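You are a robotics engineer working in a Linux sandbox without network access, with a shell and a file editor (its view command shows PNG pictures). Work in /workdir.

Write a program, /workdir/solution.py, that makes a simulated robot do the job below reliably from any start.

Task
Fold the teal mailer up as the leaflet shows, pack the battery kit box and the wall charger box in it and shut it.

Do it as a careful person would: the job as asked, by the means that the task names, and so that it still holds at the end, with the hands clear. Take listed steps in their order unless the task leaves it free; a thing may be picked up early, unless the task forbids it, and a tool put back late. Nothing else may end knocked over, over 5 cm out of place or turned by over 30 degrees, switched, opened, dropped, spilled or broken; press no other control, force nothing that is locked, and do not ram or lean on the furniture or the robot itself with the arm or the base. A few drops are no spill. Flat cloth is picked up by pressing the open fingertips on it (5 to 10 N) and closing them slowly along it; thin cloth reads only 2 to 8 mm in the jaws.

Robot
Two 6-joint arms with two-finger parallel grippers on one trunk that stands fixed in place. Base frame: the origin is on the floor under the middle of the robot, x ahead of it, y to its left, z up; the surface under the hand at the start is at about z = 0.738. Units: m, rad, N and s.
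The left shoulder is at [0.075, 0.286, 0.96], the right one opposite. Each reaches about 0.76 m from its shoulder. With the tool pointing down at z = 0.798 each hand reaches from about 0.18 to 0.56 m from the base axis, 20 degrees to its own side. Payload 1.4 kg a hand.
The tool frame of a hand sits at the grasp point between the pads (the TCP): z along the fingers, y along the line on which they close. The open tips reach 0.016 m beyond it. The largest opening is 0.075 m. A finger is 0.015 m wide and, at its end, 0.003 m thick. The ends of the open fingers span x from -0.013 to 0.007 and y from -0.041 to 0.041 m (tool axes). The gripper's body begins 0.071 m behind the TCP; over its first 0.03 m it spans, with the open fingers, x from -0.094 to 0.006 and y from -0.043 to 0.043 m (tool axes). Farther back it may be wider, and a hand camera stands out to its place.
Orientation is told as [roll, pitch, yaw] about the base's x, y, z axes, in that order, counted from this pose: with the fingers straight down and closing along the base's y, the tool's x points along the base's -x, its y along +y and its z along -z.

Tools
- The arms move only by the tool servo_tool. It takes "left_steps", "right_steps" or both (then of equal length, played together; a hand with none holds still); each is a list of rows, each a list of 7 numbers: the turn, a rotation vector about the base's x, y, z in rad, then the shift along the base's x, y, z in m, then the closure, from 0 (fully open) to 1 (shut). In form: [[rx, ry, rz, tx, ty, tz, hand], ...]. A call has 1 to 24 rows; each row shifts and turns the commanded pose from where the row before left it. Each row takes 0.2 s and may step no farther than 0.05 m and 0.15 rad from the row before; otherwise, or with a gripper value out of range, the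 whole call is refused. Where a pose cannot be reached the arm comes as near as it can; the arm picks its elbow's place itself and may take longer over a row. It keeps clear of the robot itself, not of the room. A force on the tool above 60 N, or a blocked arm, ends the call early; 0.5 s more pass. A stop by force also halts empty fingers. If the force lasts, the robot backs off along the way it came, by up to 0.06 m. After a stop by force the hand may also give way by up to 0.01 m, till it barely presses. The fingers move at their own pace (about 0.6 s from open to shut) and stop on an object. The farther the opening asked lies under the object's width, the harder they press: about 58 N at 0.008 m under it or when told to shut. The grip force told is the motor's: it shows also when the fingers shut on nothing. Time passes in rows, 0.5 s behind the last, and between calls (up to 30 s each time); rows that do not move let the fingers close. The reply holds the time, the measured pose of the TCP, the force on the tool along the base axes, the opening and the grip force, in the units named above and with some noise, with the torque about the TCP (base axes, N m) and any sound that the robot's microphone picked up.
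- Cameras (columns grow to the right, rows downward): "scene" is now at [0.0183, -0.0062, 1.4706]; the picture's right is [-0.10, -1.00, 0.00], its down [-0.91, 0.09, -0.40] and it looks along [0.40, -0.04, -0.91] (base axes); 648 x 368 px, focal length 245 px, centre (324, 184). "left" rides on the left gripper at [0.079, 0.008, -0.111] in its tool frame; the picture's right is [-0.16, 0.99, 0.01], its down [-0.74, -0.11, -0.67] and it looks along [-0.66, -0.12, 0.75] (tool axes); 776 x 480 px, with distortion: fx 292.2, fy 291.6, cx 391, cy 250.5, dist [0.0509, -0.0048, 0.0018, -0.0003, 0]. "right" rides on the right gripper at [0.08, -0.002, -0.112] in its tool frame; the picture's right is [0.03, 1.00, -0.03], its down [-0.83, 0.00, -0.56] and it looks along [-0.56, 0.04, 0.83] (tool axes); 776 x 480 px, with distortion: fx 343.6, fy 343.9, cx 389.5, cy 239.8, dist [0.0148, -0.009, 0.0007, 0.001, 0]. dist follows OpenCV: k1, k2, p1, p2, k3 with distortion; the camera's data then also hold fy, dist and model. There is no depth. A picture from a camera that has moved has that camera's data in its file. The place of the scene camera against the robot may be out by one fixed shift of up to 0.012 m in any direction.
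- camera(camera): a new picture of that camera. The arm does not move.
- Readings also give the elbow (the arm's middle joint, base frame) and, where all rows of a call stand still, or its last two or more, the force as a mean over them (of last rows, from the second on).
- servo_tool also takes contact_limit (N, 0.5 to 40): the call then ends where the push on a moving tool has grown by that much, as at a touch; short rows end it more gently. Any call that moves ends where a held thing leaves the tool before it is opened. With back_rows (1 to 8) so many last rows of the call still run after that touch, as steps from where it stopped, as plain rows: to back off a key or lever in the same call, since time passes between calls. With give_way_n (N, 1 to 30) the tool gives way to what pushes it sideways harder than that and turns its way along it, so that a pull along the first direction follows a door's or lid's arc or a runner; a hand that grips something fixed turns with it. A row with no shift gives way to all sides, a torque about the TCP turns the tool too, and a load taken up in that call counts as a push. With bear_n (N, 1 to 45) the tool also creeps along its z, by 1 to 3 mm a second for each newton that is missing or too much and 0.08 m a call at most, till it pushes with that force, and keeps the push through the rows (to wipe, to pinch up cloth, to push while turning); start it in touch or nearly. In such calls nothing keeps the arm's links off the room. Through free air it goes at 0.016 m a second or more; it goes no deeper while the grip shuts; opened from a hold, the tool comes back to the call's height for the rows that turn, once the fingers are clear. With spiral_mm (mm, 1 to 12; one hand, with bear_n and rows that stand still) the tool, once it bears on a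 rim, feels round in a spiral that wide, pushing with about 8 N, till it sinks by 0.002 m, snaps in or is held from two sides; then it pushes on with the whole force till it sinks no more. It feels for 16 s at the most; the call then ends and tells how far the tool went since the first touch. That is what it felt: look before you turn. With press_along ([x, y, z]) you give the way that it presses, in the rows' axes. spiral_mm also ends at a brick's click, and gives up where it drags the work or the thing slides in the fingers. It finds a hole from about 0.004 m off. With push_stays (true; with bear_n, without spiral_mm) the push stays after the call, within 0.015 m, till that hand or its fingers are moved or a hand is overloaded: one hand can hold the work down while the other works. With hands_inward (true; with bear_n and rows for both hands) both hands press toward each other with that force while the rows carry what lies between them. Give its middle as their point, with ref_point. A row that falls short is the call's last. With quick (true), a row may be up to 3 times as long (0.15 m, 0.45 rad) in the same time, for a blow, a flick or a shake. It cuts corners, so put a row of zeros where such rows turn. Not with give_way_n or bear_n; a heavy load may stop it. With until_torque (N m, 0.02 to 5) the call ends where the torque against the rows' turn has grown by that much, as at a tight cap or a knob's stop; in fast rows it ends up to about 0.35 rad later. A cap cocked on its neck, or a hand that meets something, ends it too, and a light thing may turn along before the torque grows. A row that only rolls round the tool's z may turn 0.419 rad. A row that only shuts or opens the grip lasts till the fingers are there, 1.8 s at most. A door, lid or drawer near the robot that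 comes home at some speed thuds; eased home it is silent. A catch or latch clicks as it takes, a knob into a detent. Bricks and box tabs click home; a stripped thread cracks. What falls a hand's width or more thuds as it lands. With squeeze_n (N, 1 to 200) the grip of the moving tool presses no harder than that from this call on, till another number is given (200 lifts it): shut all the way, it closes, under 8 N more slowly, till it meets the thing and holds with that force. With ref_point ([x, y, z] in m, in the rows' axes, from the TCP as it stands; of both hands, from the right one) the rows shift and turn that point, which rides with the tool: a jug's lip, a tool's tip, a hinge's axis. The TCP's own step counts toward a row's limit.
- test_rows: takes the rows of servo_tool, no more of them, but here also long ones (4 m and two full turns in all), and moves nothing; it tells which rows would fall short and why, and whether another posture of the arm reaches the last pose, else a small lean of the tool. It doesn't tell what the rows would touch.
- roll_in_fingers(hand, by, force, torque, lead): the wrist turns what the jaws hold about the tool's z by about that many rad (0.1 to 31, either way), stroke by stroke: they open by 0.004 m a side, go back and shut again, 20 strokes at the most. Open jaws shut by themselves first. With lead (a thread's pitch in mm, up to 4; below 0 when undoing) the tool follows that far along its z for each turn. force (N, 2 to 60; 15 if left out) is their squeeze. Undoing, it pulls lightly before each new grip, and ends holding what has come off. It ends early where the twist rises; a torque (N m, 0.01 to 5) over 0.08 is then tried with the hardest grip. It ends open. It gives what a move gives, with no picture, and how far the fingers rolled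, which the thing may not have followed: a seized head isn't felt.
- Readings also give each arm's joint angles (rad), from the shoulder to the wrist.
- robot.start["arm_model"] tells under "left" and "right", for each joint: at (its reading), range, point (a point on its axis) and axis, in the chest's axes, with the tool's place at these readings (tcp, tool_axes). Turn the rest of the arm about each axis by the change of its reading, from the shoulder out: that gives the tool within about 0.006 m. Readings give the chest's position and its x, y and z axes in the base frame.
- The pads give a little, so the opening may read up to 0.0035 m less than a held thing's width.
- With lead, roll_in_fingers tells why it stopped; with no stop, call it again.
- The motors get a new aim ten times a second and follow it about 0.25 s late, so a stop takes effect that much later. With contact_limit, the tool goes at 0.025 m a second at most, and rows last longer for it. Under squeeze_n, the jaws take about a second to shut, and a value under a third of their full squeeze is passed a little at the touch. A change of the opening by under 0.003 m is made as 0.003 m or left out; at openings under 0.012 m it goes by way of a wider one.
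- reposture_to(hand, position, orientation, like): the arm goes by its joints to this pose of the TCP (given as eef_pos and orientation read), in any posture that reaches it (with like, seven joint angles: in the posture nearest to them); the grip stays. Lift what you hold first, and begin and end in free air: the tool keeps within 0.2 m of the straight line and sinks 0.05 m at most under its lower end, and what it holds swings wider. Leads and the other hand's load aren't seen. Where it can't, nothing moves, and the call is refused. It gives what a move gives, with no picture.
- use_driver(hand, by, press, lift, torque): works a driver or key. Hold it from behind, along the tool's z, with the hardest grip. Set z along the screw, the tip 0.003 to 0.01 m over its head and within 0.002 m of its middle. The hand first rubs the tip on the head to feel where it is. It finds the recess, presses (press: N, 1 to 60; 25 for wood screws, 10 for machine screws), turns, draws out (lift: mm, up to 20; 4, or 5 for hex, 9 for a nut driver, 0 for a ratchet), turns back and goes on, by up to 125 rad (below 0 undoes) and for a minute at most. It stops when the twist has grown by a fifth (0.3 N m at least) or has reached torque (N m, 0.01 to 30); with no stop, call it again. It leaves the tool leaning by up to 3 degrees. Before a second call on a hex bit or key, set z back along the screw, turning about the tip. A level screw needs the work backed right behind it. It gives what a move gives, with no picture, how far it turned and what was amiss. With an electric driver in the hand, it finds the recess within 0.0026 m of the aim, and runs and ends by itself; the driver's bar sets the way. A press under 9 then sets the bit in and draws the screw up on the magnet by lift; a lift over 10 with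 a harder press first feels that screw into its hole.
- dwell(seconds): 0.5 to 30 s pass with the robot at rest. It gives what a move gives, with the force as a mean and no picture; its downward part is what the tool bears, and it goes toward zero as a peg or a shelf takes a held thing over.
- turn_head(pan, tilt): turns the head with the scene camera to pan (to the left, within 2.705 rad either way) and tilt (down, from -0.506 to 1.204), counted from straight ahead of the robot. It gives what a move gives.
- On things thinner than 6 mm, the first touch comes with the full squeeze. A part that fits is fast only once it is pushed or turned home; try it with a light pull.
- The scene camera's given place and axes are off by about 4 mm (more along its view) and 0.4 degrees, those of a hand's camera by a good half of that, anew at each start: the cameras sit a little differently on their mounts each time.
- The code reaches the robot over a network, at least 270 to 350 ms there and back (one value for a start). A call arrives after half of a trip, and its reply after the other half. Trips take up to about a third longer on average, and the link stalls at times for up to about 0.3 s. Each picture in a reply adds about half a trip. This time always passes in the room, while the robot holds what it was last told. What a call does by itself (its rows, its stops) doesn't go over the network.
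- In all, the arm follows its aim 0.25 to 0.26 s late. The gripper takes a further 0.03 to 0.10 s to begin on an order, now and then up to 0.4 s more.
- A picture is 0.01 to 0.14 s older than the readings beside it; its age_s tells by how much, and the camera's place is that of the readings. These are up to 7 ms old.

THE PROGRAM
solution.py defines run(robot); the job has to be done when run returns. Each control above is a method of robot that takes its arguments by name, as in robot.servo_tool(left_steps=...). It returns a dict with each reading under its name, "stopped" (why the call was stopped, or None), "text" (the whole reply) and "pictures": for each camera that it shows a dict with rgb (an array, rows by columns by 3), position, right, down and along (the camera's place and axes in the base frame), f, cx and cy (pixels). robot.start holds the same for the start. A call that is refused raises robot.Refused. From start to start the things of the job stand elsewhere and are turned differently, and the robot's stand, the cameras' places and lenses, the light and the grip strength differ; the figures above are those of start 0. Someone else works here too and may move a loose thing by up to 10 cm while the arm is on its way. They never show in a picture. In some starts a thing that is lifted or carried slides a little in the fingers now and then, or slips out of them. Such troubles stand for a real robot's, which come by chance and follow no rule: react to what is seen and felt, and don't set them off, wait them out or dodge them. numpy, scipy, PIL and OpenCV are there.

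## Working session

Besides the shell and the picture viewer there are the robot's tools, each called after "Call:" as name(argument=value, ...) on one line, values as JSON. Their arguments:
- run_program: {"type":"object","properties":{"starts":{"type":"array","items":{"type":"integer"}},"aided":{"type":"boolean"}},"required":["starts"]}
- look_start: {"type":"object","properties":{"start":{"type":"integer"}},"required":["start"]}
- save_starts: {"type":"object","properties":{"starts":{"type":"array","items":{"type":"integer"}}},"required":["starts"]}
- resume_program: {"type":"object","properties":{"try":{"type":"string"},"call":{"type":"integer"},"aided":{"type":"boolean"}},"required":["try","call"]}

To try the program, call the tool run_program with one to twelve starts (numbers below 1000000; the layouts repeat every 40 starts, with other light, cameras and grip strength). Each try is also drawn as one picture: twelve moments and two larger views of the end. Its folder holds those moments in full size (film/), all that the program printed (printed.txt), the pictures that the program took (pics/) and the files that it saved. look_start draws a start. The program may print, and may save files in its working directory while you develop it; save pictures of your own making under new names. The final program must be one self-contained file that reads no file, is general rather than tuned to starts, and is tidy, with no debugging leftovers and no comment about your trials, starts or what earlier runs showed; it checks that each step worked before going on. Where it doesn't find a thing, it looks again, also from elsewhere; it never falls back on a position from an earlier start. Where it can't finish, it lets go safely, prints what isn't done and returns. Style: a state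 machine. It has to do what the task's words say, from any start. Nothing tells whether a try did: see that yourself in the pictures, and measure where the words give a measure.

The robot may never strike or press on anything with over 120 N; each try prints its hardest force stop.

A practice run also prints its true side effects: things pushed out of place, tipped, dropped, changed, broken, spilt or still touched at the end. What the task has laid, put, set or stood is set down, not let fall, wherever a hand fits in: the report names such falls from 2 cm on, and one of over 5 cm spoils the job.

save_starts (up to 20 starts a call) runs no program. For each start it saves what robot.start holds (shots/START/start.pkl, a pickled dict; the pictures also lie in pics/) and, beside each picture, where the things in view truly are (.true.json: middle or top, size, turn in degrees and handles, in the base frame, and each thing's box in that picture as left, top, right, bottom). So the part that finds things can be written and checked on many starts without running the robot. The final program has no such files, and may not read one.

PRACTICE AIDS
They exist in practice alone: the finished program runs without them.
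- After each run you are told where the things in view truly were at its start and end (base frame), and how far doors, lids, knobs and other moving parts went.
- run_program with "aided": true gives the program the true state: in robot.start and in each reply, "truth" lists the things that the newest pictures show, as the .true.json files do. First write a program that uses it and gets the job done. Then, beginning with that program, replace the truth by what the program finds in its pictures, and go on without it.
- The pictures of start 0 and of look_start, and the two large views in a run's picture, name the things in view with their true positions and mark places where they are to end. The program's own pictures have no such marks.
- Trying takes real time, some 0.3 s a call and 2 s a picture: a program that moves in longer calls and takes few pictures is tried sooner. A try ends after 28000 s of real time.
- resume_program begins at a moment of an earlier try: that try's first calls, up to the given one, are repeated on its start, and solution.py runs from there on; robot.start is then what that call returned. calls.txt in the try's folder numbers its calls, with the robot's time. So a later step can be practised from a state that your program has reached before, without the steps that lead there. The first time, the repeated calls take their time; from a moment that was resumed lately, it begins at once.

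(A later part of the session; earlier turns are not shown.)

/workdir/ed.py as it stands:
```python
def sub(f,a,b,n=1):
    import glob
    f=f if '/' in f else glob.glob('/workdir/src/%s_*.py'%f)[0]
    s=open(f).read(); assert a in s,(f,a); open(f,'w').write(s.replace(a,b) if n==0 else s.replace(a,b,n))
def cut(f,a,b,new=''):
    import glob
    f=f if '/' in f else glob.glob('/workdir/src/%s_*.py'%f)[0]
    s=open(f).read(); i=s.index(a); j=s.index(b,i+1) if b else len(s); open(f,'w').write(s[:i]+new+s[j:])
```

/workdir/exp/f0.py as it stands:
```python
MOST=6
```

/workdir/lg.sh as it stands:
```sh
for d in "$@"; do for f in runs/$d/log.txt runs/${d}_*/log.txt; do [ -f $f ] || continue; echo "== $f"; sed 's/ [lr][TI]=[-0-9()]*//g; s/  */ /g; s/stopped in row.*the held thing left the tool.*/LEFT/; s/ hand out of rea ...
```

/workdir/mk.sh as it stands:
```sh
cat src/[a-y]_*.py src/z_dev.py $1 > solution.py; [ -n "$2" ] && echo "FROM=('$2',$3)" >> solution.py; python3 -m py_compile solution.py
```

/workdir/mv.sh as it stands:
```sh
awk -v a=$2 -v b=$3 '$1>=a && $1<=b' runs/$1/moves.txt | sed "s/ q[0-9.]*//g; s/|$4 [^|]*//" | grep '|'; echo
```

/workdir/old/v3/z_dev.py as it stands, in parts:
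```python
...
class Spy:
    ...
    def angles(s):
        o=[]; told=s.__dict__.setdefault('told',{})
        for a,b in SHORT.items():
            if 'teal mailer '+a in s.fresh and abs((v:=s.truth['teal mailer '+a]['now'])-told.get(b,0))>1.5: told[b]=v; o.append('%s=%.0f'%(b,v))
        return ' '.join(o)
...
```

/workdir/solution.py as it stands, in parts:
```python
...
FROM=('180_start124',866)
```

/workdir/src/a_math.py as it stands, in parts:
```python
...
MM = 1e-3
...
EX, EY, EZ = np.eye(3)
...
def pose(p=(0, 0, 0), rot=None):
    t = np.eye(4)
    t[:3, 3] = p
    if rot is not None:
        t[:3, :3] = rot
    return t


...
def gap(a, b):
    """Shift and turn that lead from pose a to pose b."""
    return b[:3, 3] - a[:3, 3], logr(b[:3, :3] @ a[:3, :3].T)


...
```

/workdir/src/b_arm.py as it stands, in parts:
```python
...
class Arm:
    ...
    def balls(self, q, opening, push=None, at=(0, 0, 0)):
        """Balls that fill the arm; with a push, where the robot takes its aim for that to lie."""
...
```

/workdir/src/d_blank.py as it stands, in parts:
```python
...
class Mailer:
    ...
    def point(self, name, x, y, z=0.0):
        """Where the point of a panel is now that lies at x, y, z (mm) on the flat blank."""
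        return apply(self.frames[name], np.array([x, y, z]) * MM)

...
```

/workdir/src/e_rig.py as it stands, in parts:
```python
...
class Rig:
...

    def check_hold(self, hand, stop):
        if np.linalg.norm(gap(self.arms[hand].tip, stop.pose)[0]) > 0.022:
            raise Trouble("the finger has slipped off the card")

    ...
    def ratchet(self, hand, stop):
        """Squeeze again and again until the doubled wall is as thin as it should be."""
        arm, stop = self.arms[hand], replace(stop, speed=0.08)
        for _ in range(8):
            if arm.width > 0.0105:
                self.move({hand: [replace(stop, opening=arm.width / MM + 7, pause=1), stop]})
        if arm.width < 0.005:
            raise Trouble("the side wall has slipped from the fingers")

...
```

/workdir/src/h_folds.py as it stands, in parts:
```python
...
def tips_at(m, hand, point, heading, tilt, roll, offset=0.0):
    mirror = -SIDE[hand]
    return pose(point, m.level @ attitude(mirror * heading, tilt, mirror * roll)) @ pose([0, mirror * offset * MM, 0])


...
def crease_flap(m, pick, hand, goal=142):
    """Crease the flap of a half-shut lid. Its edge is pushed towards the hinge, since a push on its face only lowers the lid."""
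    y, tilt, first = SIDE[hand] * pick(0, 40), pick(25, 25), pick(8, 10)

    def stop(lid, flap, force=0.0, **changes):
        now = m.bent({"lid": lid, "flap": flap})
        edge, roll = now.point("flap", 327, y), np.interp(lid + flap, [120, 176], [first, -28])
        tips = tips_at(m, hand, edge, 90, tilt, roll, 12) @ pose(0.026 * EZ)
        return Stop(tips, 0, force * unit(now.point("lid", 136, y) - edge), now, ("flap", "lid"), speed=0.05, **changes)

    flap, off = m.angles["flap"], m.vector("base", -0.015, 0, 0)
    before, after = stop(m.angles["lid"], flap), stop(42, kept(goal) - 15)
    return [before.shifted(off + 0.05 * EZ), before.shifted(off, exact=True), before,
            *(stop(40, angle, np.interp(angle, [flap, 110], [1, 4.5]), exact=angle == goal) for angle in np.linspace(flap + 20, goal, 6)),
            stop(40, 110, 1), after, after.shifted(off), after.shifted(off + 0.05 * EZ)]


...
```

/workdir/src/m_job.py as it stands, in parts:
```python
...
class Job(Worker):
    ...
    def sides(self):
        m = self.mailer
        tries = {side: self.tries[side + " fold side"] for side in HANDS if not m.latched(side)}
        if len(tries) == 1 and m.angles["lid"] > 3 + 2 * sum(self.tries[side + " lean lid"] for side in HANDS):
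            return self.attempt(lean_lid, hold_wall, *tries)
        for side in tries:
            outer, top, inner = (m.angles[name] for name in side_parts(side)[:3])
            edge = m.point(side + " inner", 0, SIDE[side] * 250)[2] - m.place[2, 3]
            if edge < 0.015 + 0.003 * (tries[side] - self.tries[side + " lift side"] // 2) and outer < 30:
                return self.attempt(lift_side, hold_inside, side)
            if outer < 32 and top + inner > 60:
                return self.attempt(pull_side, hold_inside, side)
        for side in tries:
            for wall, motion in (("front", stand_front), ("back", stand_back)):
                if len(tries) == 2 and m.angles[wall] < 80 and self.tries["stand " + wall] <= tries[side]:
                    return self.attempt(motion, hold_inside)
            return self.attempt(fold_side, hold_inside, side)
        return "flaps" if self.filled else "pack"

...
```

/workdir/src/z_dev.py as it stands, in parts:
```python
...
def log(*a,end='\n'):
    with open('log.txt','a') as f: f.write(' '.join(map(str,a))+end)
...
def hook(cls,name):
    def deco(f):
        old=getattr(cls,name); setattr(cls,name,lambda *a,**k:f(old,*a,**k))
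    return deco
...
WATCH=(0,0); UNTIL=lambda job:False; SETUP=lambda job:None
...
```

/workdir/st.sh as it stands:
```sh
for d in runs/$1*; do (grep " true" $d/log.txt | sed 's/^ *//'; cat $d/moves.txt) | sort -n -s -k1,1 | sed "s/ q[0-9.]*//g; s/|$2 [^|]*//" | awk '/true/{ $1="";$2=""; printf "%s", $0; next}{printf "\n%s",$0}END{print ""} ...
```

Call:
resume_program(try="180_start124", call=866, aided=true)

```text
start 124: the program ran to its end; ended at 1952 s after 80 calls; force stops 0; side effects: none; picture: runs/184_start124/film.png
truly, at the start (base frame, m): teal mailer middle [0.393, 0.126, 0.741], turned -85.0 degrees; battery kit box middle [0.324, -0.21, 0.748], turned 74.0 degrees; teal mailer inside top [0.397, 0.127, 0.743], turned -85.0 degrees; wall charger box middle [0.576, -0.09, 0.752], turned 21.0 degrees; teal mailer right inner wall middle [0.413, -0.091, 0.741], turned to 0.0 degrees (shut 90.0, open 0.0); teal mailer front wall middle [0.293, 0.117, 0.741], turned to 0.0 degrees (shut 90.0, open 0.0); teal mailer right wall top middle [0.41, -0.054, 0.741], turned to 0.0 degrees (shut 90.0, open 0.0); camera module middle [0.481, -0.26, 0.758], turned -94.0 degrees; teal mailer right front ear middle [0.306, -0.017, 0.741], turned to -0.0 degrees (shut 90.0, open 0.0); teal mailer right outer wall middle [0.406, -0.016, 0.741], turned to 0.0 degrees (shut 90.0, open 0.0); camera module middle [0.477, -0.311, 0.758], turned -94.0 degrees; teal mailer left front ear middle [0.281, 0.251, 0.741], turned to -0.0 degrees (shut 90.0, open 0.0); earpiece middle [0.533, -0.264, 0.757], turned -94.0 degrees; teal mailer left outer wall middle [0.38, 0.269, 0.741], turned to 0.0 degrees (shut 90.0, open 0.0); vibration motor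 middle [0.529, -0.317, 0.757], turned -94.0 degrees; teal mailer right back ear middle [0.505, 0.001, 0.741], turned to 0.0 degrees (shut 90.0, open 0.0)
truly, at the end (base frame, m): yellow cloth middle [0.33, 0.689, 0.758], its own corners [[0.411, 0.714, 0.746], [0.37, 0.645, 0.742], [0.249, 0.655, 0.741], [0.274, 0.794, 0.742]], 29% lying open; lens ring middle [0.469, -0.425, 0.755], turned -94.0 degrees; lens ring middle [0.473, -0.374, 0.755], turned -94.0 degrees; loudspeaker middle [0.521, -0.432, 0.757], turned -94.0 degrees; camera module middle [0.477, -0.311, 0.758], turned -94.0 degrees; sim reader middle [0.525, -0.376, 0.757], turned -94.0 degrees; vibration motor middle [0.529, -0.317, 0.757], turned -94.0 degrees; camera module middle [0.481, -0.26, 0.758], turned -94.0 degrees; parts carrier middle [0.539, -0.353, 0.748], turned -94.0 degrees; charging coil middle [0.59, -0.453, 0.755], turned -94.0 degrees; teal mailer left wall top middle [0.42, 0.181, 0.81], turned to 94.2 degrees (shut 90.0, open 0.0); teal mailer left outer wall middle [0.42, 0.184, 0.776], turned to 89.6 degrees (shut 90.0, open 0.0); phone battery pack middle [0.596, -0.374, 0.758], turned -94.0 degrees; earpiece middle [0.533, -0.264, 0.757], turned -94.0 degrees; teal mailer left inner wall middle [0.42, 0.177, 0.776], turned to 85.2 degrees (shut 90.0, open 0.0); teal mailer left lid wing middle [0.421, 0.173, 0.782], turned to 89.1 degrees (shut 90.0, open 0.0)
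truly, parts that move: teal mailer right inner wall turns from 90 (shut) to 0 (open) degrees: 0 at the start, 0 to 94.3 on the way, 94.3 at the end; teal mailer front wall turns from 90 (shut) to 0 (open) degrees: 0 at the start, 0 to 90.6 on the way, 89.3 at the end; teal mailer right wall top turns from 90 (shut) to 0 (open) degrees: 0 at the start, 0 to 85.1 on the way, 85 at the end; teal mailer right front ear turns from 90 (shut) to 0 (open) degrees: -0 at the start, -0 to -0 on the way, -0 at the end; teal mailer right outer wall turns from 90 (shut) to 0 (open) degrees: 0 at the start, 0 to 90.4 on the way, 89.6 at the end; teal mailer left front ear turns from 90 (shut) to 0 (open) degrees: -0 at the start, -0 to -0 on the way, -0 at the end; teal mailer left outer wall turns from 90 (shut) to 0 (open) degrees: 0 at the start, 0 to 90.4 on the way, 89.6 at the end; teal mailer right back ear turns from 90 (shut) to 0 (open) degrees: 0 at the start, 0 to 0 on the way, 0 at the end
```

```bash
cd /workdir && sh lg.sh 184 | grep -v true; sh st.sh 184 x | sed 's/ [lr][TI]=[0-9]*//g' | cut -c1-200 | head -24
```

```text
== runs/184_start124/log.txt

resumed /workdir/runs/180_start124/ck_0866_.pkl
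866 PLAN crease_flap l[3,7,3]M7@8 r[18,0,24,39]
916 PLAN tuck_flap r[12,34] l[15,0,20,38] > 0.80 lid=93 flap=105(89)
END done 946 real 175 cpu 11
869 |r 16,-104,79 e-2.0,0.8,-0.7 F-3,-2,1 p0,0,0 w0.0
873 |r 14,-103,74 e-3.8,-0.2,2.4 F-3,-1,19 p0,0,-16 w0.0
875 |l -104,1,156 e-2.2,1.6,0.0 F0,0,2 p0,0,0 w0.0 |r 14,-102,74 e-3.8,0.2,2.4 F-1,-2,20 p0,0,-16 w0.0  @490,78,741/2
880 |l -84,-2,157 e2.8,-1.1,1.1 F-3,2,-2 p0,0,0 w0.0 |r 14,-102,74 e-3.8,0.3,2.3 F-2,-1,20 p0,0,-16 w0.0  @490,78,741/2
883 |l -85,-0,129 e5.5,0.7,1.6 F-1,-0,2 p2,0,-1 w0.0 |r 14,-102,74 e-3.8,0.4,2.2 F-1,-2,20 p-1,-0,-16 w0.0  @490,78,741/2 flap=67
886 |l -78,-0,113 e5.6,0.8,0.1 F-2,-0,2 p3,0,-1 w0.0 |r 13,-103,73 e-4.5,0.0,1.3 F-1,-2,20 p-1,-0,-16 w0.0  @490,78,741/2 flap=84
889 |l -67,1,98 e2.9,2.0,0.8 F0,-2,1 p3,-0,-1 w0.0 |r 13,-103,73 e-5.0,-0.1,1.0 F0,-2,21 p-2,0,-16 w0.0  @490,78,741/2 flap=97
892 |l -46,2,88 e5.9,2.4,1.7 F-0,-2,1 p4,-0,-2 w0.0 |r 13,-103,73 e-5.1,-0.3,0.6 F-0,-4,20 p-2,0,-16 w0.0  @490,78,741/2 flap=114
895 |l -25,1,84 e7.6,2.2,3.4 F-0,-1,0 p4,0,-2 w0.0 |r 13,-103,73 e-5.1,-0.3,0.7 F1,-3,20 p-2,-0,-16 w0.0  @490,78,741/2 flap=130
898 |l -7,0,82 e6.7,1.7,3.3 F-3,0,3 p4,0,-2 w0.0 |r 13,-103,73 e-5.2,-0.3,0.7 F1,-3,20 p-2,-0,-16 w0.0  @490,78,741/2 flap=143
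901 |l -46,-3,89 e7.4,-2.1,1.4 F-2,1,-1 p1,0,-0 w0.0 |r 13,-102,73 e-5.0,-0.0,1.0 F-1,-1,22 p-0,-0,-16 w0.0  @490,78,741/2 flap=108
904 |l -87,-5,127 e6.4,-3.9,2.0 F-3,2,-1 p0,0,0 w0.0 |r 14,-102,74 e-4.1,0.4,1.9 F-2,-3,21 p0,0,-16 w0.0  @490,78,741/2 flap=79
907 |l -107,-2,125 e1.1,-1.0,0.7 F3,-1,0 p0,0,0 w0.0 |r 14,-102,74 e-3.9,0.5,1.9 F-2,-3,21 p0,0,-16 w0.0  @490,78,741/2 flap=79
910 |l -105,-5,177 e4.0,-4.2,2.1 F1,-0,-1 p0,0,0 w0.0 |r 14,-102,74 e-3.9,0.5,1.9 F-2,-3,20 p0,0,-16 w0.0
911 |r 18,-129,96 e0.1,-1.8,-1.4 F3,1,-1 p0,0,0 w0.0
919 |l 14,103,80 e-1.4,-1.3,-0.1 F1,0,1 p0,0,0 w0.0
923 |l 15,102,75 e-0.3,-0.4,3.3 F-0,2,20 p0,0,-16 w0.0
926 |l 15,102,75 e-0.4,-0.6,3.1 F-1,0,21 p0,0,-16 w0.0 |r -35,-12,144 e-2.4,0.4,-0.6 F4,2,0 p0,0,0 w56.4
928 |l 14,101,74 e-1.2,-1.2,2.4 F1,1,21 p-2,0,-16 w0.0 |r -30,-20,115 e-1.2,-7.8,-9.3 F-1,2,-0 p4,-0,-3 w40.0
932 |l 14,101,74 e-1.2,-1.2,2.4 F1,1,20 p-2,0,-16 w0.0 |r -34,-10,115 e2.3,1.9,5.6 F-2,-1,2 p4,-0,-4 w40.0
937 |l 15,101,75 e0.5,-1.5,3.1 F-1,2,21 p0,0,-16 w0.0 |r -61,-15,108 e1.4,-2.6,-1.8 F-0,1,-1 p0,0,0 w52.8
938 |l 16,128,97 e0.7,0.8,0.4 F-1,-1,-2 p0,0,0 w0.0
```

```bash
cd /workdir && python3 - <<'E'
from ed import *
sub('h','''        edge, roll = now.point("flap", 327, y), np.interp(lid + flap, [120, 176], [first, -28])
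        tips = tips_at(m, hand, edge, 90, tilt, roll, 12) @ pose(0.026 * EZ)''','''        edge, depth = now.point("flap", 327, y), np.interp(flap, [110, goal], [26, 17])
        tips = tips_at(m, hand, edge, 90, tilt, np.interp(lid + flap, [120, 176], [first, -28]), 0.45 * depth) @ pose(depth * MM * EZ)''')
sub('h','pick(0, 40), pick(25, 25), pick(8, 10)','pick(0, 40), pick(15, 25), pick(5, 10)')
E
sh lg.sh 180_start92 | grep -A2 "^438" | cut -c1-200; sh mv.sh 180_start92 440 456 x | cut -c1-170; sh lg.sh 180_start96 | grep -A2 "^512" | cut -c1-200; sh mv.sh 180_start96 514 531 x | cut -c1-170; sh lg.sh 180_start139 | grep -A2 "^482" | cut -c1-200; sh mv.sh 180_start139 486 520 r | cut -c1-170
```

```text
438 PLAN fold_side r[13,18,34,48]M4@19 l[-11,40,35,26,1] B4@24 13s
 [452] stopped in row 6 (left hand): the force on the tool passed its limit at 60 N (the readings are from after the 
!! sides: stopped in row 6 (left hand): the force on the tool passed its limit at 60 N (the readings are from after the stop) > 0.80 rBE=77(85) rO=50 > 0.79 rBE=77(85)
441 |l -14,40,4 e-3.7,0.6,-0.0 F0,0,21 p0,0,-18 w0.0
443 |l -14,40,4 e-3.5,0.8,0.1 F-1,-1,24 p0,0,-18 w0.0 |r 8,-265,10 e-4.8,1.0,-2.8 F-1,0,2 p0,0,0 w0.0
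447 |l -14,40,4 e-3.5,0.7,0.1 F-1,-1,24 p0,0,-18 w0.0 |r 14,-265,6 e0.9,1.3,3.2 F-2,-1,2 p0,0,0 w0.0
450 |l -14,40,4 e-2.9,0.8,0.1 F-1,1,23 p0,-1,-18 w0.0 |r 9,-104,66 e-3.7,-6.8,-8.4 F-2,-6,3 p-0,1,-2 w69.5
452 |l -9,40,8 e1.5,0.3,3.9 F-4,2,37 p-0,-0,-18 w0.0 |r 16,-99,18 e2.8,6.3,6.5 F-4,-10,9 p0,0,-3 w14.0
454 |l -14,41,4 e-2.6,0.5,-2.2 F-1,0,16 p0,0,-10 w0.0 |r -35,-96,122 e-2.0,5.0,-2.4 F0,0,-2 p0,0,0 w43.9
456 |l -47,64,114 e-2.4,0.7,-2.3 F-0,-1,-2 p0,0,0 w0.0

512 PLAN fold_side r[12,14,34,52]M3@19 l[-14,34,38,25,4] B5@24
 [526] stopped in row 6 (left hand): the force on the tool passed its limit at 60 N (the readings are from after the 
!! sides: stopped in row 6 (left hand): the force on the tool passed its limit at 60 N (the readings are from after the stop) > 0.79 @421,123/-5.6 rBE=79(85) rO=50 > 0.76 rBE=78(85)
515 |l -16,38,3 e-2.3,3.6,-1.2 F-0,2,22 p0,0,-18 w0.0
517 |l -16,38,3 e-1.9,3.5,-1.1 F-1,0,23 p0,0,-18 w0.0 |r 10,-264,11 e-2.5,-0.1,-1.0 F-1,-1,2 p0,0,0 w0.0
521 |l -16,38,3 e-1.9,3.5,-1.1 F1,1,22 p0,0,-18 w0.0 |r 10,-264,1 e-2.6,0.3,-1.2 F-2,-3,4 p0,0,0 w0.0
524 |l -15,37,3 e-0.7,2.9,-0.4 F-1,1,22 p-0,-1,-18 w0.0 |r 5,-105,65 e-7.0,-7.4,-9.7 F-3,-6,3 p0,1,-2 w70.2
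526 |l -11,37,6 e2.5,2.7,2.4 F3,-1,3 p-0,0,-18 w0.0 |r 11,-98,14 e-1.0,6.8,2.3 F-2,-9,8 p0,-0,-3 w12.9
528 |l -14,39,3 e-1.3,1.1,-1.9 F0,1,15 p0,0,-10 w0.0 |r -36,-97,121 e1.1,2.7,0.4 F-0,-1,-2 p0,0,0 w43.7
530 |l -41,64,114 e0.5,-0.8,-2.0 F-0,-0,-2 p0,0,0 w0.0

482 PLAN fold_side l[12,13,34,57] r[-12,35,45,26,12]
 [505] stopped in row 14 (left hand): the force on the tool passed its limit at 62 N (the readings are from after the
!! sides: stopped in row 14 (left hand): the force on the tool passed its limit at 62 N (the readings are from after the stop) > 0.72 @437,76/-4.2 F=68 lO=61 > 0.74 lBE=80(90)
487 |l 8,262,12 e-3.7,-1.9,-0.6 F-2,-2,0 p0,0,0 w0.0 
491 |l 10,264,2 e-1.7,-0.9,0.4 F-3,-1,0 p0,0,0 w0.0 
494 |l 6,103,66 e-5.6,5.8,-8.7 F0,4,-0 p0,-1,-2 w70.2 
496 |l 25,77,66 e13.3,-28.0,54.3 F-23,5,38 p0,0,-3 w23.9 
497 |l 25,76,65 e13.5,-29.2,53.1 F-22,6,36 p0,0,-3 w24.2 
498 |l 28,74,63 e16.4,-31.5,50.8 F-20,6,34 p0,0,-3 w29.1 
499 |l 29,73,62 e16.9,-32.3,50.0 F-19,6,33 p0,0,-3 w29.1 
500 |l 29,72,61 e17.1,-32.6,49.3 F-19,6,33 p0,0,-3 w29.4 
501 |l 29,72,61 e17.3,-33.0,48.8 F-19,6,33 p0,0,-3 w29.1 
502 |l 30,72,60 e17.6,-33.4,48.4 F-18,5,32 p0,0,-3 w29.1 
503 |l 30,71,60 e17.9,-33.7,48.0 F-19,6,32 p0,0,-3 w28.9 
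504 |l 30,71,60 e18.3,-34.2,47.8 F-19,6,32 p0,0,-3 w28.6 
505 |l 36,66,73 e23.9,-41.8,67.1 F-3,2,6 p6,-0,-40 w30.4 
507 |l -24,81,161 e-0.2,5.4,-7.1 F-0,1,-1 p0,0,0 w44.2 
```

```bash
cd /workdir && cat > exp/w4.py <<'E'
MOST=1; STEP=True; WATCH=(449,466,'scene'); UNTIL=lambda job: job.rig.robot.n>FROM[1]+5
@hook(Rig,'send')
def _(old,s,*a,**k):
    r=old(s,*a,**k)
    out=[]
    for qs in ([x.q for x in s.arms.values()],[x.goal_q for x in s.arms.values()]):
        A,B=[x.balls(q,x.width/MM) for x,q in zip(s.arms.values(),qs)]
        d=np.linalg.norm(A[:,None,:3]-B[None,:,:3],axis=2)-A[:,3:]-B[:,3]; i,j=np.unravel_index(d.argmin(),d.shape)
        out+=['%.0f'%(d.min()/MM),i-len(A),j-len(B)]
    if s.robot.n>448: log('   %d true gap'%s.robot.n,*out,'dq',(100*(s.arms['right'].q-s.arms['right'].goal_q)).round(0))
    return r
E
sh mk.sh exp/w4.py 180_start92 438
```

```text
(no output)
```

Call:
resume_program(try="180_start92", call=438, aided=true)

```text
start 92: the program ran to its end; ended at 1126 s after 41 calls; force stops 0; side effects: none; picture: runs/185_start92/film.png
truly, at the start (base frame, m): teal mailer middle [0.376, 0.172, 0.745], turned -84.0 degrees; battery kit box middle [0.604, -0.058, 0.753], turned -136.0 degrees; teal mailer inside top [0.38, 0.172, 0.747], turned -84.0 degrees; wall charger box middle [0.304, -0.105, 0.756], turned 165.0 degrees; teal mailer left front ear middle [0.263, 0.295, 0.745], turned to -0.0 degrees (shut 90.0, open 0.0); teal mailer front wall middle [0.276, 0.161, 0.745], turned to 0.0 degrees (shut 90.0, open 0.0); teal mailer left outer wall middle [0.361, 0.314, 0.745], turned to 0.0 degrees (shut 90.0, open 0.0); teal mailer right inner wall middle [0.4, -0.045, 0.745], turned to 0.0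 degrees (shut 90.0, open 0.0); teal mailer right wall top middle [0.396, -0.008, 0.745], turned to 0.0 degrees (shut 90.0, open 0.0); teal mailer right front ear middle [0.292, 0.027, 0.745], turned to -0.0 degrees (shut 90.0, open 0.0); teal mailer left wall top middle [0.357, 0.352, 0.745], turned to 0.0 degrees (shut 90.0, open 0.0); teal mailer right outer wall middle [0.392, 0.03, 0.745], turned to 0.0 degrees (shut 90.0, open 0.0); teal mailer left inner wall middle [0.353, 0.389, 0.745], turned to 0.0 degrees (shut 90.0, open 0.0); teal mailer left back ear middle [0.461, 0.317, 0.745], turned to 0.0 degrees (shut 90.0, open 0.0); teal mailer back wall middle [0.477, 0.183, 0.745], turned to -0.0 degrees (shut 90.0, open 0.0); camera module middle [0.45, -0.244, 0.762], turned -86.0 degrees
truly, at the end (base frame, m): teal mailer middle [0.419, 0.182, 0.745], turned -92.0 degrees; battery kit box middle [0.359, -0.401, 0.753], turned 90.0 degrees; teal mailer inside top [0.423, 0.182, 0.747], turned -92.0 degrees; wall charger box middle [0.361, -0.279, 0.756], turned 89.0 degrees; teal mailer right lid wing middle [0.482, 0.057, 0.88], turned to 1.3 degrees (shut 90.0, open 0.0); teal mailer left lid wing middle [0.491, 0.303, 0.88], turned to 0.9 degrees (shut 90.0, open 0.0); teal mailer tuck flap middle [0.488, 0.18, 0.975], turned to -0.0 degrees (shut 90.0, open 0.0); teal mailer left wall top middle [0.423, 0.288, 0.814], turned to 93.2 degrees (shut 90.0, open 0.0); teal mailer right wall top middle [0.415, 0.077, 0.814], turned to 94.6 degrees (shut 90.0, open 0.0); teal mailer lid middle [0.487, 0.18, 0.879], turned to 0.1 degrees (shut 90.0, open 0.0); teal mailer left outer wall middle [0.423, 0.291, 0.78], turned to 89.6 degrees (shut 90.0, open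 0.0); teal mailer left inner wall middle [0.423, 0.284, 0.78], turned to 86.2 degrees (shut 90.0, open 0.0); teal mailer left front ear middle [0.386, 0.289, 0.779], turned to 89.6 degrees (shut 90.0, open 0.0); teal mailer right outer wall middle [0.415, 0.074, 0.78], turned to 89.6 degrees (shut 90.0, open 0.0); teal mailer left back ear middle [0.46, 0.286, 0.779], turned to 89.6 degrees (shut 90.0, open 0.0); teal mailer right inner wall middle [0.415, 0.081, 0.78], turned to 84.8 degrees (shut 90.0, open 0.0)
truly, parts that move: teal mailer left front ear turns from 90 (shut) to 0 (open) degrees: -0 at the start, -18.1 to 157.8 on the way, 89.6 at the end; teal mailer front wall turns from 90 (shut) to 0 (open) degrees: 0 at the start, 0 to 145.3 on the way, 89.3 at the end; teal mailer left outer wall turns from 90 (shut) to 0 (open) degrees: 0 at the start, -7.1 to 93.3 on the way, 89.6 at the end; teal mailer right inner wall turns from 90 (shut) to 0 (open) degrees: 0 at the start, 0 to 110.2 on the way, 84.8 at the end; teal mailer right wall top turns from 90 (shut) to 0 (open) degrees: 0 at the start, -0.4 to 98.2 on the way, 94.6 at the end; teal mailer right front ear turns from 90 (shut) to 0 (open) degrees: -0 at the start, -18.1 to 158.4 on the way, 89.6 at the end; teal mailer left wall top turns from 90 (shut) to 0 (open) degrees: 0 at the start, -0.4 to 93.9 on the way, 93.2 at the end; teal mailer right outer wall turns from 90 (shut) to 0 (open) degrees: 0 at the start, -1 to 90.4 on the way, 89.6 at the end
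```

```bash
cd /workdir && sh lg.sh 185 | grep -v true; sh st.sh 185 x | sed 's/ l[TI]=[0-9]*//g; s/@[0-9,/-]*//' | cut -c1-220 | sed -n 4,18p; ls runs/185*/pics | tr '\n' ' ' | sed 's/[0-9_a-z]*.json //g'
```

```text
== runs/185_start92/log.txt

resumed /workdir/runs/180_start92/ck_0438_.pkl
438 PLAN fold_side r[13,18,34,48]M4@19 l[-11,40,36,26,1] B3@24 15s
 [461] LEFT
 [468] heard: click, click
END clear 479 real 134 cpu 19
449 |l -13,40,4 e-2.6,0.2,0.5 F-2,2,23 p0,-1,-18 w0.0 |r 11,-103,67 e-2.2,-5.9,-7.3 F-3,-6,3 p-0,1,-2 w69.5  rFE=90 rBE=90 rO=90 rT=30 rI=35  gap 56 -60 -229 55 -60 -229 dq [-0. -0. -1. 2. -0. 0.]
451 |l -14,40,4 e-3.2,0.2,0.2 F-1,1,23 p-0,-0,-18 w0.0 |r 13,-91,61 e0.1,-2.3,-1.0 F-2,-4,3 p0,0,-2 w69.5  rFE=90 rBE=90 rO=90 rT=48 rI=33  gap 56 -60 -205 54 -60 -205 dq [-0. 0. -0. 2. 1. 0.]
453 |l -15,40,4 e-4.3,0.4,-0.4 F-1,-0,23 p0,0,-18 w0.0 |r 13,-92,43 e0.3,-3.6,-3.1 F-2,-3,4 p0,0,-3 w66.6   rFE=90 rBE=90 rO=90 rT=75 rI=34  gap 51 -60 -189 49 -60 -189 dq [-0. 0. 0. 1. 0. -0.]
455 |l -15,40,4 e-4.3,0.3,-0.4 F-1,0,23 p0,0,-18 w0.0 |r 13,-92,32 e0.6,-3.9,-2.2 F-1,-2,2 p0,0,-3 w56.2   rFE=90 rBE=90 rO=88 rT=98 rI=32  gap 42 -60 -170 42 -60 -168 dq [-0. -0. -0. 1. 1. -1.]
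457 |l -15,40,4 e-4.3,0.3,-0.4 F-1,1,23 p0,0,-18 w0.0 |r 14,-90,25 e0.9,-2.2,0.8 F-2,-3,3 p0,0,-3 w47.2   rFE=90 rBE=90 rO=89 rT=98 rI=43  gap 38 -60 -46 37 -60 -46 dq [-0. -0. -1. 2. 1. -1.]
459 |l -15,40,4 e-4.2,0.4,-0.4 F-1,0,24 p0,0,-18 w0.0 |r 14,-93,19 e1.0,-2.9,1.6 F-1,-3,3 p0,0,-3 w39.6   rFE=90 rBE=90 rO=89 rT=98 rI=54  gap 36 -60 -46 41 -60 -46 dq [ 0. -0. -1. 0. -0. 0.]  gap 37 -60 -46 41 -60 -46 d
462 |l -15,41,3 e-4.7,1.3,-0.6 F-2,1,25 p-0,-0,-18 w0.0 |r 16,-101,16 e2.8,4.5,4.3 F-2,-2,4 p0,0,-3 w19.1   rFE=90 rBE=90 rO=89 rT=76 rI=94  gap 39 -60 -46 41 -60 -46 dq [ 0. 0. -2. 1. 1. -0.]
464 |l -15,42,2 e-4.8,2.1,-1.5 F-1,0,24 p-0,-0,-18 w0.0 |r 16,-104,16 e2.8,0.6,4.3 F-3,-3,5 p0,0,-3 w8.6   rFE=90 rBE=90 rO=90 rT=70 rI=110  gap 38 -60 -46 41 -60 -46 dq [ 0. 0. -1. 1. 1. -1.]
466 |l -15,42,3 e-4.2,1.9,-1.4 F-2,0,25 p0,0,-18 w0.0 |r 15,-104,16 e2.7,0.7,3.7 F-0,-1,-0 p0,0,0 w12.6  gap 33 -19 -18 33 -19 -18 dq [-1. -1. 0. -2. -1. -1.]
467 |l -16,42,2 e-5.7,2.0,-1.9 F-1,0,25 p-0,-0,-18 w0.0 |r 18,-104,12 e5.0,3.5,4.6 F-3,-4,5 p0,0,-3 w13.0  gap 31 -19 -18 33 -19 -18 dq [-0. 2. -1. -0. 4. -0.]
468 |l -16,42,0 e-5.4,2.4,-3.8 F2,0,23 p-3,0,-18 w0.0 |r 19,-112,3 e6.5,-4.3,-2.7 F-7,-3,38 p6,-0,-40 w13.0  gap 40 -60 -46 54 -60 -191 dq [ 0. 12. 12. -26. 1. 1.]  gap 46 -60 -191 45 -60 -205 dq [-1. 0. -0. -0. 0. 0.]
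470 |l -14,42,3 e-3.5,1.9,-0.6 F-2,1,27 p0,0,-18 w0.0 |r 16,-106,96 e3.5,-1.0,1.5 F-1,-1,-1 p0,0,0 w43.9  gap 39 -60 -189 38 -60 -170 dq [-1. 0. -1. 0. 0. 0.]
471 |l -16,40,36 e-5.1,0.4,-2.9 F0,0,-1 p0,0,0 w0.0  gap 87 -61 -18 86 -61 -18 dq [-1. 0. -1. 0. 0. 0.]  gap 87 -61 -18 86 -61 -18 dq [-1. 0. -1. 0. 0. 0.]  gap 152 -61 -158 152 -61 -158 dq [0. 0. 0. 0. 0. 1.]
492_scene.png 494_scene.png 504_scene.png 506_scene.png 508_scene.png 510_scene.png 512_scene.png 514_scene.png 517_scene.png 519_scene.png 531_left.png 532_right.png 533_scene.png 
```

```bash
cd /workdir && python3 - <<'E'
from ed import *
sub('e','''        arm, stop = self.arms[hand], replace(stop, speed=0.08)
''','''        self.check_hold(hand, stop)
        arm, stop = self.arms[hand], replace(stop, speed=0.08)
''')
sub('m','''if len(tries) == 2 and m.angles[wall] < 80 and self.tries["stand " + wall] <= tries[side]:''','''if len(tries) == 2 and m.angles[wall] < 80 - 8 * max(0, self.tries["stand " + wall] - tries[side]):''')
E
ls -d runs/16[12]_* runs/180_* | sed 's/.*start//' | awk '{printf "%d ",$1%40}'; echo; ls -d runs/* | sed 's/.*start//' | sort -n -u | tr '\n' ' '; echo; awk '/p0,0,-3 w/ && /w(8|9|1[0-9]|2[0-9])\.[0-9] /' runs/180_*/moves.txt | grep -o '|[lr] [-0-9,]* e[-0-9.,]* F[-0-9,]* p0,0,-3 w[0-9.]*' | awk '{split(substr($3,2),a,","); d=sqrt(a[1]^2+a[2]^2+a[3]^2); printf "%.0f ", d}'; sh mk.sh exp/f0.py
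```

```text
32 34 38 14 0 1 10 18 22 2 3 4 5 6 7 8 9 19 34 4 19 11 12 13 14 15 16 17 
0 1 2 4 5 8 9 10 11 12 14 15 16 17 18 21 22 23 24 25 27 28 29 30 31 32 33 34 35 36 37 38 40 41 43 46 47 49 52 53 54 57 58 59 60 63 66 67 70 77 79 80 81 82 83 84 85 86 87 88 89 90 91 92 93 94 95 96 97 98 99 102 114 124 139 
10 3 3 63 62 62 62 62 61 61 61 62 5 2 23 21 9 10 5 1 8 19 5 4 
```

```bash
cd /workdir && python3 - <<'E'
from ed import *
sub('e','''        self.check_hold(hand, stop)
        arm, stop''','''        self.check_hold(hand, stop, 0.035)
        arm, stop''')
sub('e','''    def check_hold(self, hand, stop):
        if np.linalg.norm(gap(self.arms[hand].tip, stop.pose)[0]) > 0.022:''','''    def check_hold(self, hand, stop, within=0.022):
        if np.linalg.norm(gap(self.arms[hand].tip, stop.pose)[0]) > within:''')
E
sh mk.sh exp/f0.py
```

```text
(no output)
```

Call:
run_program(starts=[140,141,143,144,145,146,147,148,149,150,151,153], aided=true)

```text
start 140: the program ran to its end; ended at 1941 s after 849 calls; force stops 0; side effects: none; picture: runs/186_start140/film.png
truly, at the start (base frame, m): teal mailer middle [0.354, 0.308, 0.75], turned -99.0 degrees; battery kit box middle [0.366, -0.037, 0.756], turned 107.0 degrees; teal mailer inside top [0.358, 0.307, 0.751], turned -99.0 degrees; wall charger box middle [0.548, 0.077, 0.761], turned 68.0 degrees; teal mailer front wall middle [0.255, 0.323, 0.75], turned to 0.0 degrees (shut 90.0, open 0.0); teal mailer left front ear middle [0.276, 0.456, 0.75], turned to 0.0 degrees (shut 90.0, open 0.0); teal mailer left outer wall middle [0.376, 0.449, 0.75], turned to 0.0 degrees (shut 90.0, open 0.0); teal mailer right front ear middle [0.236, 0.189, 0.75], turned to -0.0 degrees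 (shut 90.0, open 0.0); teal mailer left wall top middle [0.381, 0.487, 0.75], turned to 0.0 degrees (shut 90.0, open 0.0); teal mailer back wall middle [0.454, 0.293, 0.75], turned to 0.0 degrees (shut 90.0, open 0.0); teal mailer right outer wall middle [0.333, 0.166, 0.75], turned to 0.0 degrees (shut 90.0, open 0.0); teal mailer left back ear middle [0.473, 0.426, 0.75], turned to 0.0 degrees (shut 90.0, open 0.0); teal mailer left inner wall middle [0.387, 0.523, 0.75], turned to 0.0 degrees (shut 90.0, open 0.0); teal mailer right wall top middle [0.327, 0.129, 0.75], turned to 0.0 degrees (shut 90.0, open 0.0); teal mailer right back ear middle [0.433, 0.159, 0.75], turned to 0.0 degrees (shut 90.0, open 0.0); teal mailer right inner wall middle [0.322, 0.092, 0.75], turned to 0.0 degrees (shut 90.0, open 0.0)
truly, at the end (base frame, m): yellow cloth middle [0.239, 0.811, 0.766], its own corners [[0.315, 0.849, 0.754], [0.285, 0.775, 0.751], [0.164, 0.764, 0.749], [0.167, 0.906, 0.751]], 29% lying open; teal mailer left wall top middle [0.416, 0.168, 0.819], turned to 89.4 degrees (shut 90.0, open 0.0); teal mailer left outer wall middle [0.416, 0.171, 0.784], turned to 89.6 degrees (shut 90.0, open 0.0); teal mailer left inner wall middle [0.416, 0.164, 0.785], turned to 90.9 degrees (shut 90.0, open 0.0); teal mailer left lid wing middle [0.416, 0.16, 0.79], turned to 88.2 degrees (shut 90.0, open 0.0)
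truly, parts that move: teal mailer front wall turns from 90 (shut) to 0 (open) degrees: 0 at the start, 0 to 148.4 on the way, 89.3 at the end; teal mailer left front ear turns from 90 (shut) to 0 (open) degrees: 0 at the start, -27.8 to 157.2 on the way, 89.6 at the end; teal mailer left outer wall turns from 90 (shut) to 0 (open) degrees: 0 at the start, -6.5 to 92.1 on the way, 89.6 at the end; teal mailer right front ear turns from 90 (shut) to 0 (open) degrees: -0 at the start, -27.8 to 157.5 on the way, 89.6 at the end; teal mailer left wall top turns from 90 (shut) to 0 (open) degrees: 0 at the start, -1 to 91.8 on the way, 89.4 at the end; teal mailer back wall turns from 90 (shut) to 0 (open) degrees: 0 at the start, 0 to 148.9 on the way, 91.1 at the end; teal mailer right outer wall turns from 90 (shut) to 0 (open) degrees: 0 at the start, -2.2 to 90.5 on the way, 89.6 at the end; teal mailer left back ear turns from 90 (shut) to 0 (open) degrees: 0 at the start, -30.9 to 157.9 on the way, 89.6 at the end

start 141: the program ran to its end; ended at 1701 s after 741 calls; force stops 0; side effects: post charger broken; picture: runs/186_start141/film.png
truly, at the start (base frame, m): teal mailer middle [0.416, 0.169, 0.746], turned -80.0 degrees; battery kit box middle [0.618, -0.127, 0.754], turned -136.0 degrees; teal mailer inside top [0.42, 0.17, 0.747], turned -80.0 degrees; wall charger box middle [0.44, -0.171, 0.758], turned 89.0 degrees; teal mailer front wall middle [0.317, 0.151, 0.746], turned to 0.0 degrees (shut 90.0, open 0.0); teal mailer right front ear middle [0.342, 0.018, 0.746], turned to -0.0 degrees (shut 90.0, open 0.0); teal mailer left front ear middle [0.293, 0.284, 0.746], turned to -0.0 degrees (shut 90.0, open 0.0);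 teal mailer right outer wall middle [0.442, 0.029, 0.746], turned to 0.0 degrees (shut 90.0, open 0.0); teal mailer left outer wall middle [0.39, 0.31, 0.746], turned to 0.0 degrees (shut 90.0, open 0.0); teal mailer right wall top middle [0.449, -0.009, 0.746], turned to 0.0 degrees (shut 90.0, open 0.0); teal mailer back wall middle [0.515, 0.188, 0.746], turned to -0.0 degrees (shut 90.0, open 0.0); teal mailer left wall top middle [0.383, 0.347, 0.746], turned to 0.0 degrees (shut 90.0, open 0.0); teal mailer right inner wall middle [0.456, -0.045, 0.746], turned to 0.0 degrees (shut 90.0, open 0.0); teal mailer right back ear middle [0.539, 0.055, 0.746], turned to 0.0 degrees (shut 90.0, open 0.0); teal mailer left inner wall middle [0.376, 0.384, 0.746], turned to 0.0 degrees (shut 90.0, open 0.0); lens ring middle [0.595, -0.409, 0.76], turned -79.0 degrees
truly, at the end (base frame, m): yellow cloth middle [0.299, 0.618, 0.763], its own corners [[0.374, 0.656, 0.751], [0.345, 0.582, 0.747], [0.224, 0.572, 0.745], [0.227, 0.714, 0.747]], 29% lying open; teal mailer left wall top middle [0.407, 0.178, 0.815], turned to 92.7 degrees (shut 90.0, open 0.0); teal mailer left outer wall middle [0.406, 0.181, 0.781], turned to 89.6 degrees (shut 90.0, open 0.0); lens ring middle [0.604, -0.459, 0.76], turned -79.0 degrees; lens ring middle [0.595, -0.409, 0.76], turned -79.0 degrees; teal mailer left inner wall middle [0.407, 0.175, 0.781], turned to 87.7 degrees (shut 90.0, open 0.0); teal mailer left lid wing middle [0.407, 0.171, 0.787], turned to 88.1 degrees (shut 90.0, open 0.0); camera module middle [0.583, -0.347, 0.762], turned -79.0 degrees; white tray middle [0.566, 0.7, 0.757], turned -78.0 degrees; camera module middle [0.574, -0.298, 0.762], turned -79.0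 degrees
truly, parts that move: teal mailer front wall turns from 90 (shut) to 0 (open) degrees: 0 at the start, 0 to 147.6 on the way, 89.3 at the end; teal mailer right front ear turns from 90 (shut) to 0 (open) degrees: -0 at the start, -24.8 to 158.3 on the way, 89.6 at the end; teal mailer left front ear turns from 90 (shut) to 0 (open) degrees: -0 at the start, -24.8 to 157.9 on the way, 89.6 at the end; teal mailer right outer wall turns from 90 (shut) to 0 (open) degrees: 0 at the start, -1.2 to 90.4 on the way, 89.6 at the end; teal mailer left outer wall turns from 90 (shut) to 0 (open) degrees: 0 at the start, -2.1 to 92.2 on the way, 89.6 at the end; teal mailer right wall top turns from 90 (shut) to 0 (open) degrees: 0 at the start, -0.4 to 94.2 on the way, 92.5 at the end; teal mailer back wall turns from 90 (shut) to 0 (open) degrees: -0 at the start, -0 to 147.7 on the way, 91 at the end; teal mailer left wall top turns from 90 (shut) to 0 (open) degrees: 0 at the start, -0.4 to 94.7 on the way, 92.7 at the end

start 143: the program ran to its end; ended at 1029 s after 508 calls; force stops 0; side effects: none; picture: runs/186_start143/film.png
truly, at the start (base frame, m): teal mailer middle [0.319, 0.336, 0.746], turned -90.0 degrees; battery kit box middle [0.308, -0.002, 0.754], turned 82.0 degrees; teal mailer inside top [0.323, 0.336, 0.748], turned -90.0 degrees; wall charger box middle [0.637, 0.057, 0.757], turned -151.0 degrees; teal mailer front wall middle [0.219, 0.336, 0.746], turned to 0.0 degrees (shut 90.0, open 0.0); teal mailer right front ear middle [0.22, 0.201, 0.746], turned to -0.0 degrees (shut 90.0, open 0.0); teal mailer right outer wall middle [0.32, 0.193, 0.746], turned to 0.0 degrees (shut 90.0, open 0.0); teal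 mailer back wall middle [0.421, 0.336, 0.746], turned to -0.0 degrees (shut 90.0, open 0.0); teal mailer left front ear middle [0.219, 0.471, 0.746], turned to -0.0 degrees (shut 90.0, open 0.0); teal mailer left outer wall middle [0.319, 0.479, 0.746], turned to 0.0 degrees (shut 90.0, open 0.0); teal mailer right wall top middle [0.32, 0.155, 0.746], turned to 0.0 degrees (shut 90.0, open 0.0); teal mailer right back ear middle [0.419, 0.201, 0.746], turned to 0.0 degrees (shut 90.0, open 0.0); teal mailer left wall top middle [0.319, 0.517, 0.746], turned to 0.0 degrees (shut 90.0, open 0.0); teal mailer left back ear middle [0.419, 0.471, 0.746], turned to 0.0 degrees (shut 90.0, open 0.0); teal mailer right inner wall middle [0.32, 0.118, 0.746], turned to 0.0 degrees (shut 90.0, open 0.0); camera module middle [0.515, -0.22, 0.763], turned -37.0 degrees
truly, at the end (base frame, m): teal mailer middle [0.404, 0.098, 0.761], turned -79.0 degrees; battery kit box middle [0.424, -0.321, 0.754], turned -30.0 degrees; teal mailer inside top [0.408, 0.099, 0.762], turned -79.0 degrees; wall charger box middle [0.41, -0.425, 0.757], turned 148.0 degrees; teal mailer left inner wall middle [0.363, 0.312, 0.762], turned to -0.0 degrees (shut 90.0, open 0.0); teal mailer left wall top middle [0.37, 0.276, 0.762], turned to -0.0 degrees (shut 90.0, open 0.0); teal mailer left front ear middle [0.296, 0.215, 0.803], turned to 0.2 degrees (shut 90.0, open 0.0); teal mailer left outer wall middle [0.377, 0.239, 0.761], turned to 0.1 degrees (shut 90.0, open 0.0); yellow cloth middle [0.237, 0.779, 0.763], its own corners [[0.313, 0.814, 0.751], [0.282, 0.741, 0.747], [0.16, 0.734, 0.746], [0.168, 0.876, 0.747]], 29% lying open; teal mailer left back ear middle [0.475, 0.249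, 0.748], turned to 0.0 degrees (shut 90.0, open 0.0); camera module middle [0.515, -0.22, 0.763], turned -37.0 degrees; camera module middle [0.552, -0.248, 0.763], turned -37.0 degrees; teal mailer front wall middle [0.32, 0.082, 0.804], turned to 40.6 degrees (shut 90.0, open 0.0)
truly, parts that move: teal mailer front wall turns from 90 (shut) to 0 (open) degrees: 0 at the start, -1.8 to 44.4 on the way, 40.6 at the end; teal mailer right front ear turns from 90 (shut) to 0 (open) degrees: -0 at the start, -0 to 30.2 on the way, 17.5 at the end; teal mailer right outer wall turns from 90 (shut) to 0 (open) degrees: 0 at the start, -0.4 to 1.9 on the way, 0.7 at the end; teal mailer back wall turns from 90 (shut) to 0 (open) degrees: -0 at the start, -0.3 to 57.7 on the way, 14.9 at the end; teal mailer left front ear turns from 90 (shut) to 0 (open) degrees: -0 at the start, -0 to 1.1 on the way, 0.2 at the end; teal mailer left outer wall turns from 90 (shut) to 0 (open) degrees: 0 at the start, 0 to 3 on the way, 0.1 at the end; teal mailer right wall top turns from 90 (shut) to 0 (open) degrees: 0 at the start, -0.2 to 1.1 on the way, 1.1 at the end; teal mailer right back ear turns from 90 (shut) to 0 (open) degrees: 0 at the start, 0 to 0.5 on the way, 0.5 at the end

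start 144: the program ran to its end; ended at 1608 s after 726 calls; force stops 0; side effects: none; picture: runs/186_start144/film.png
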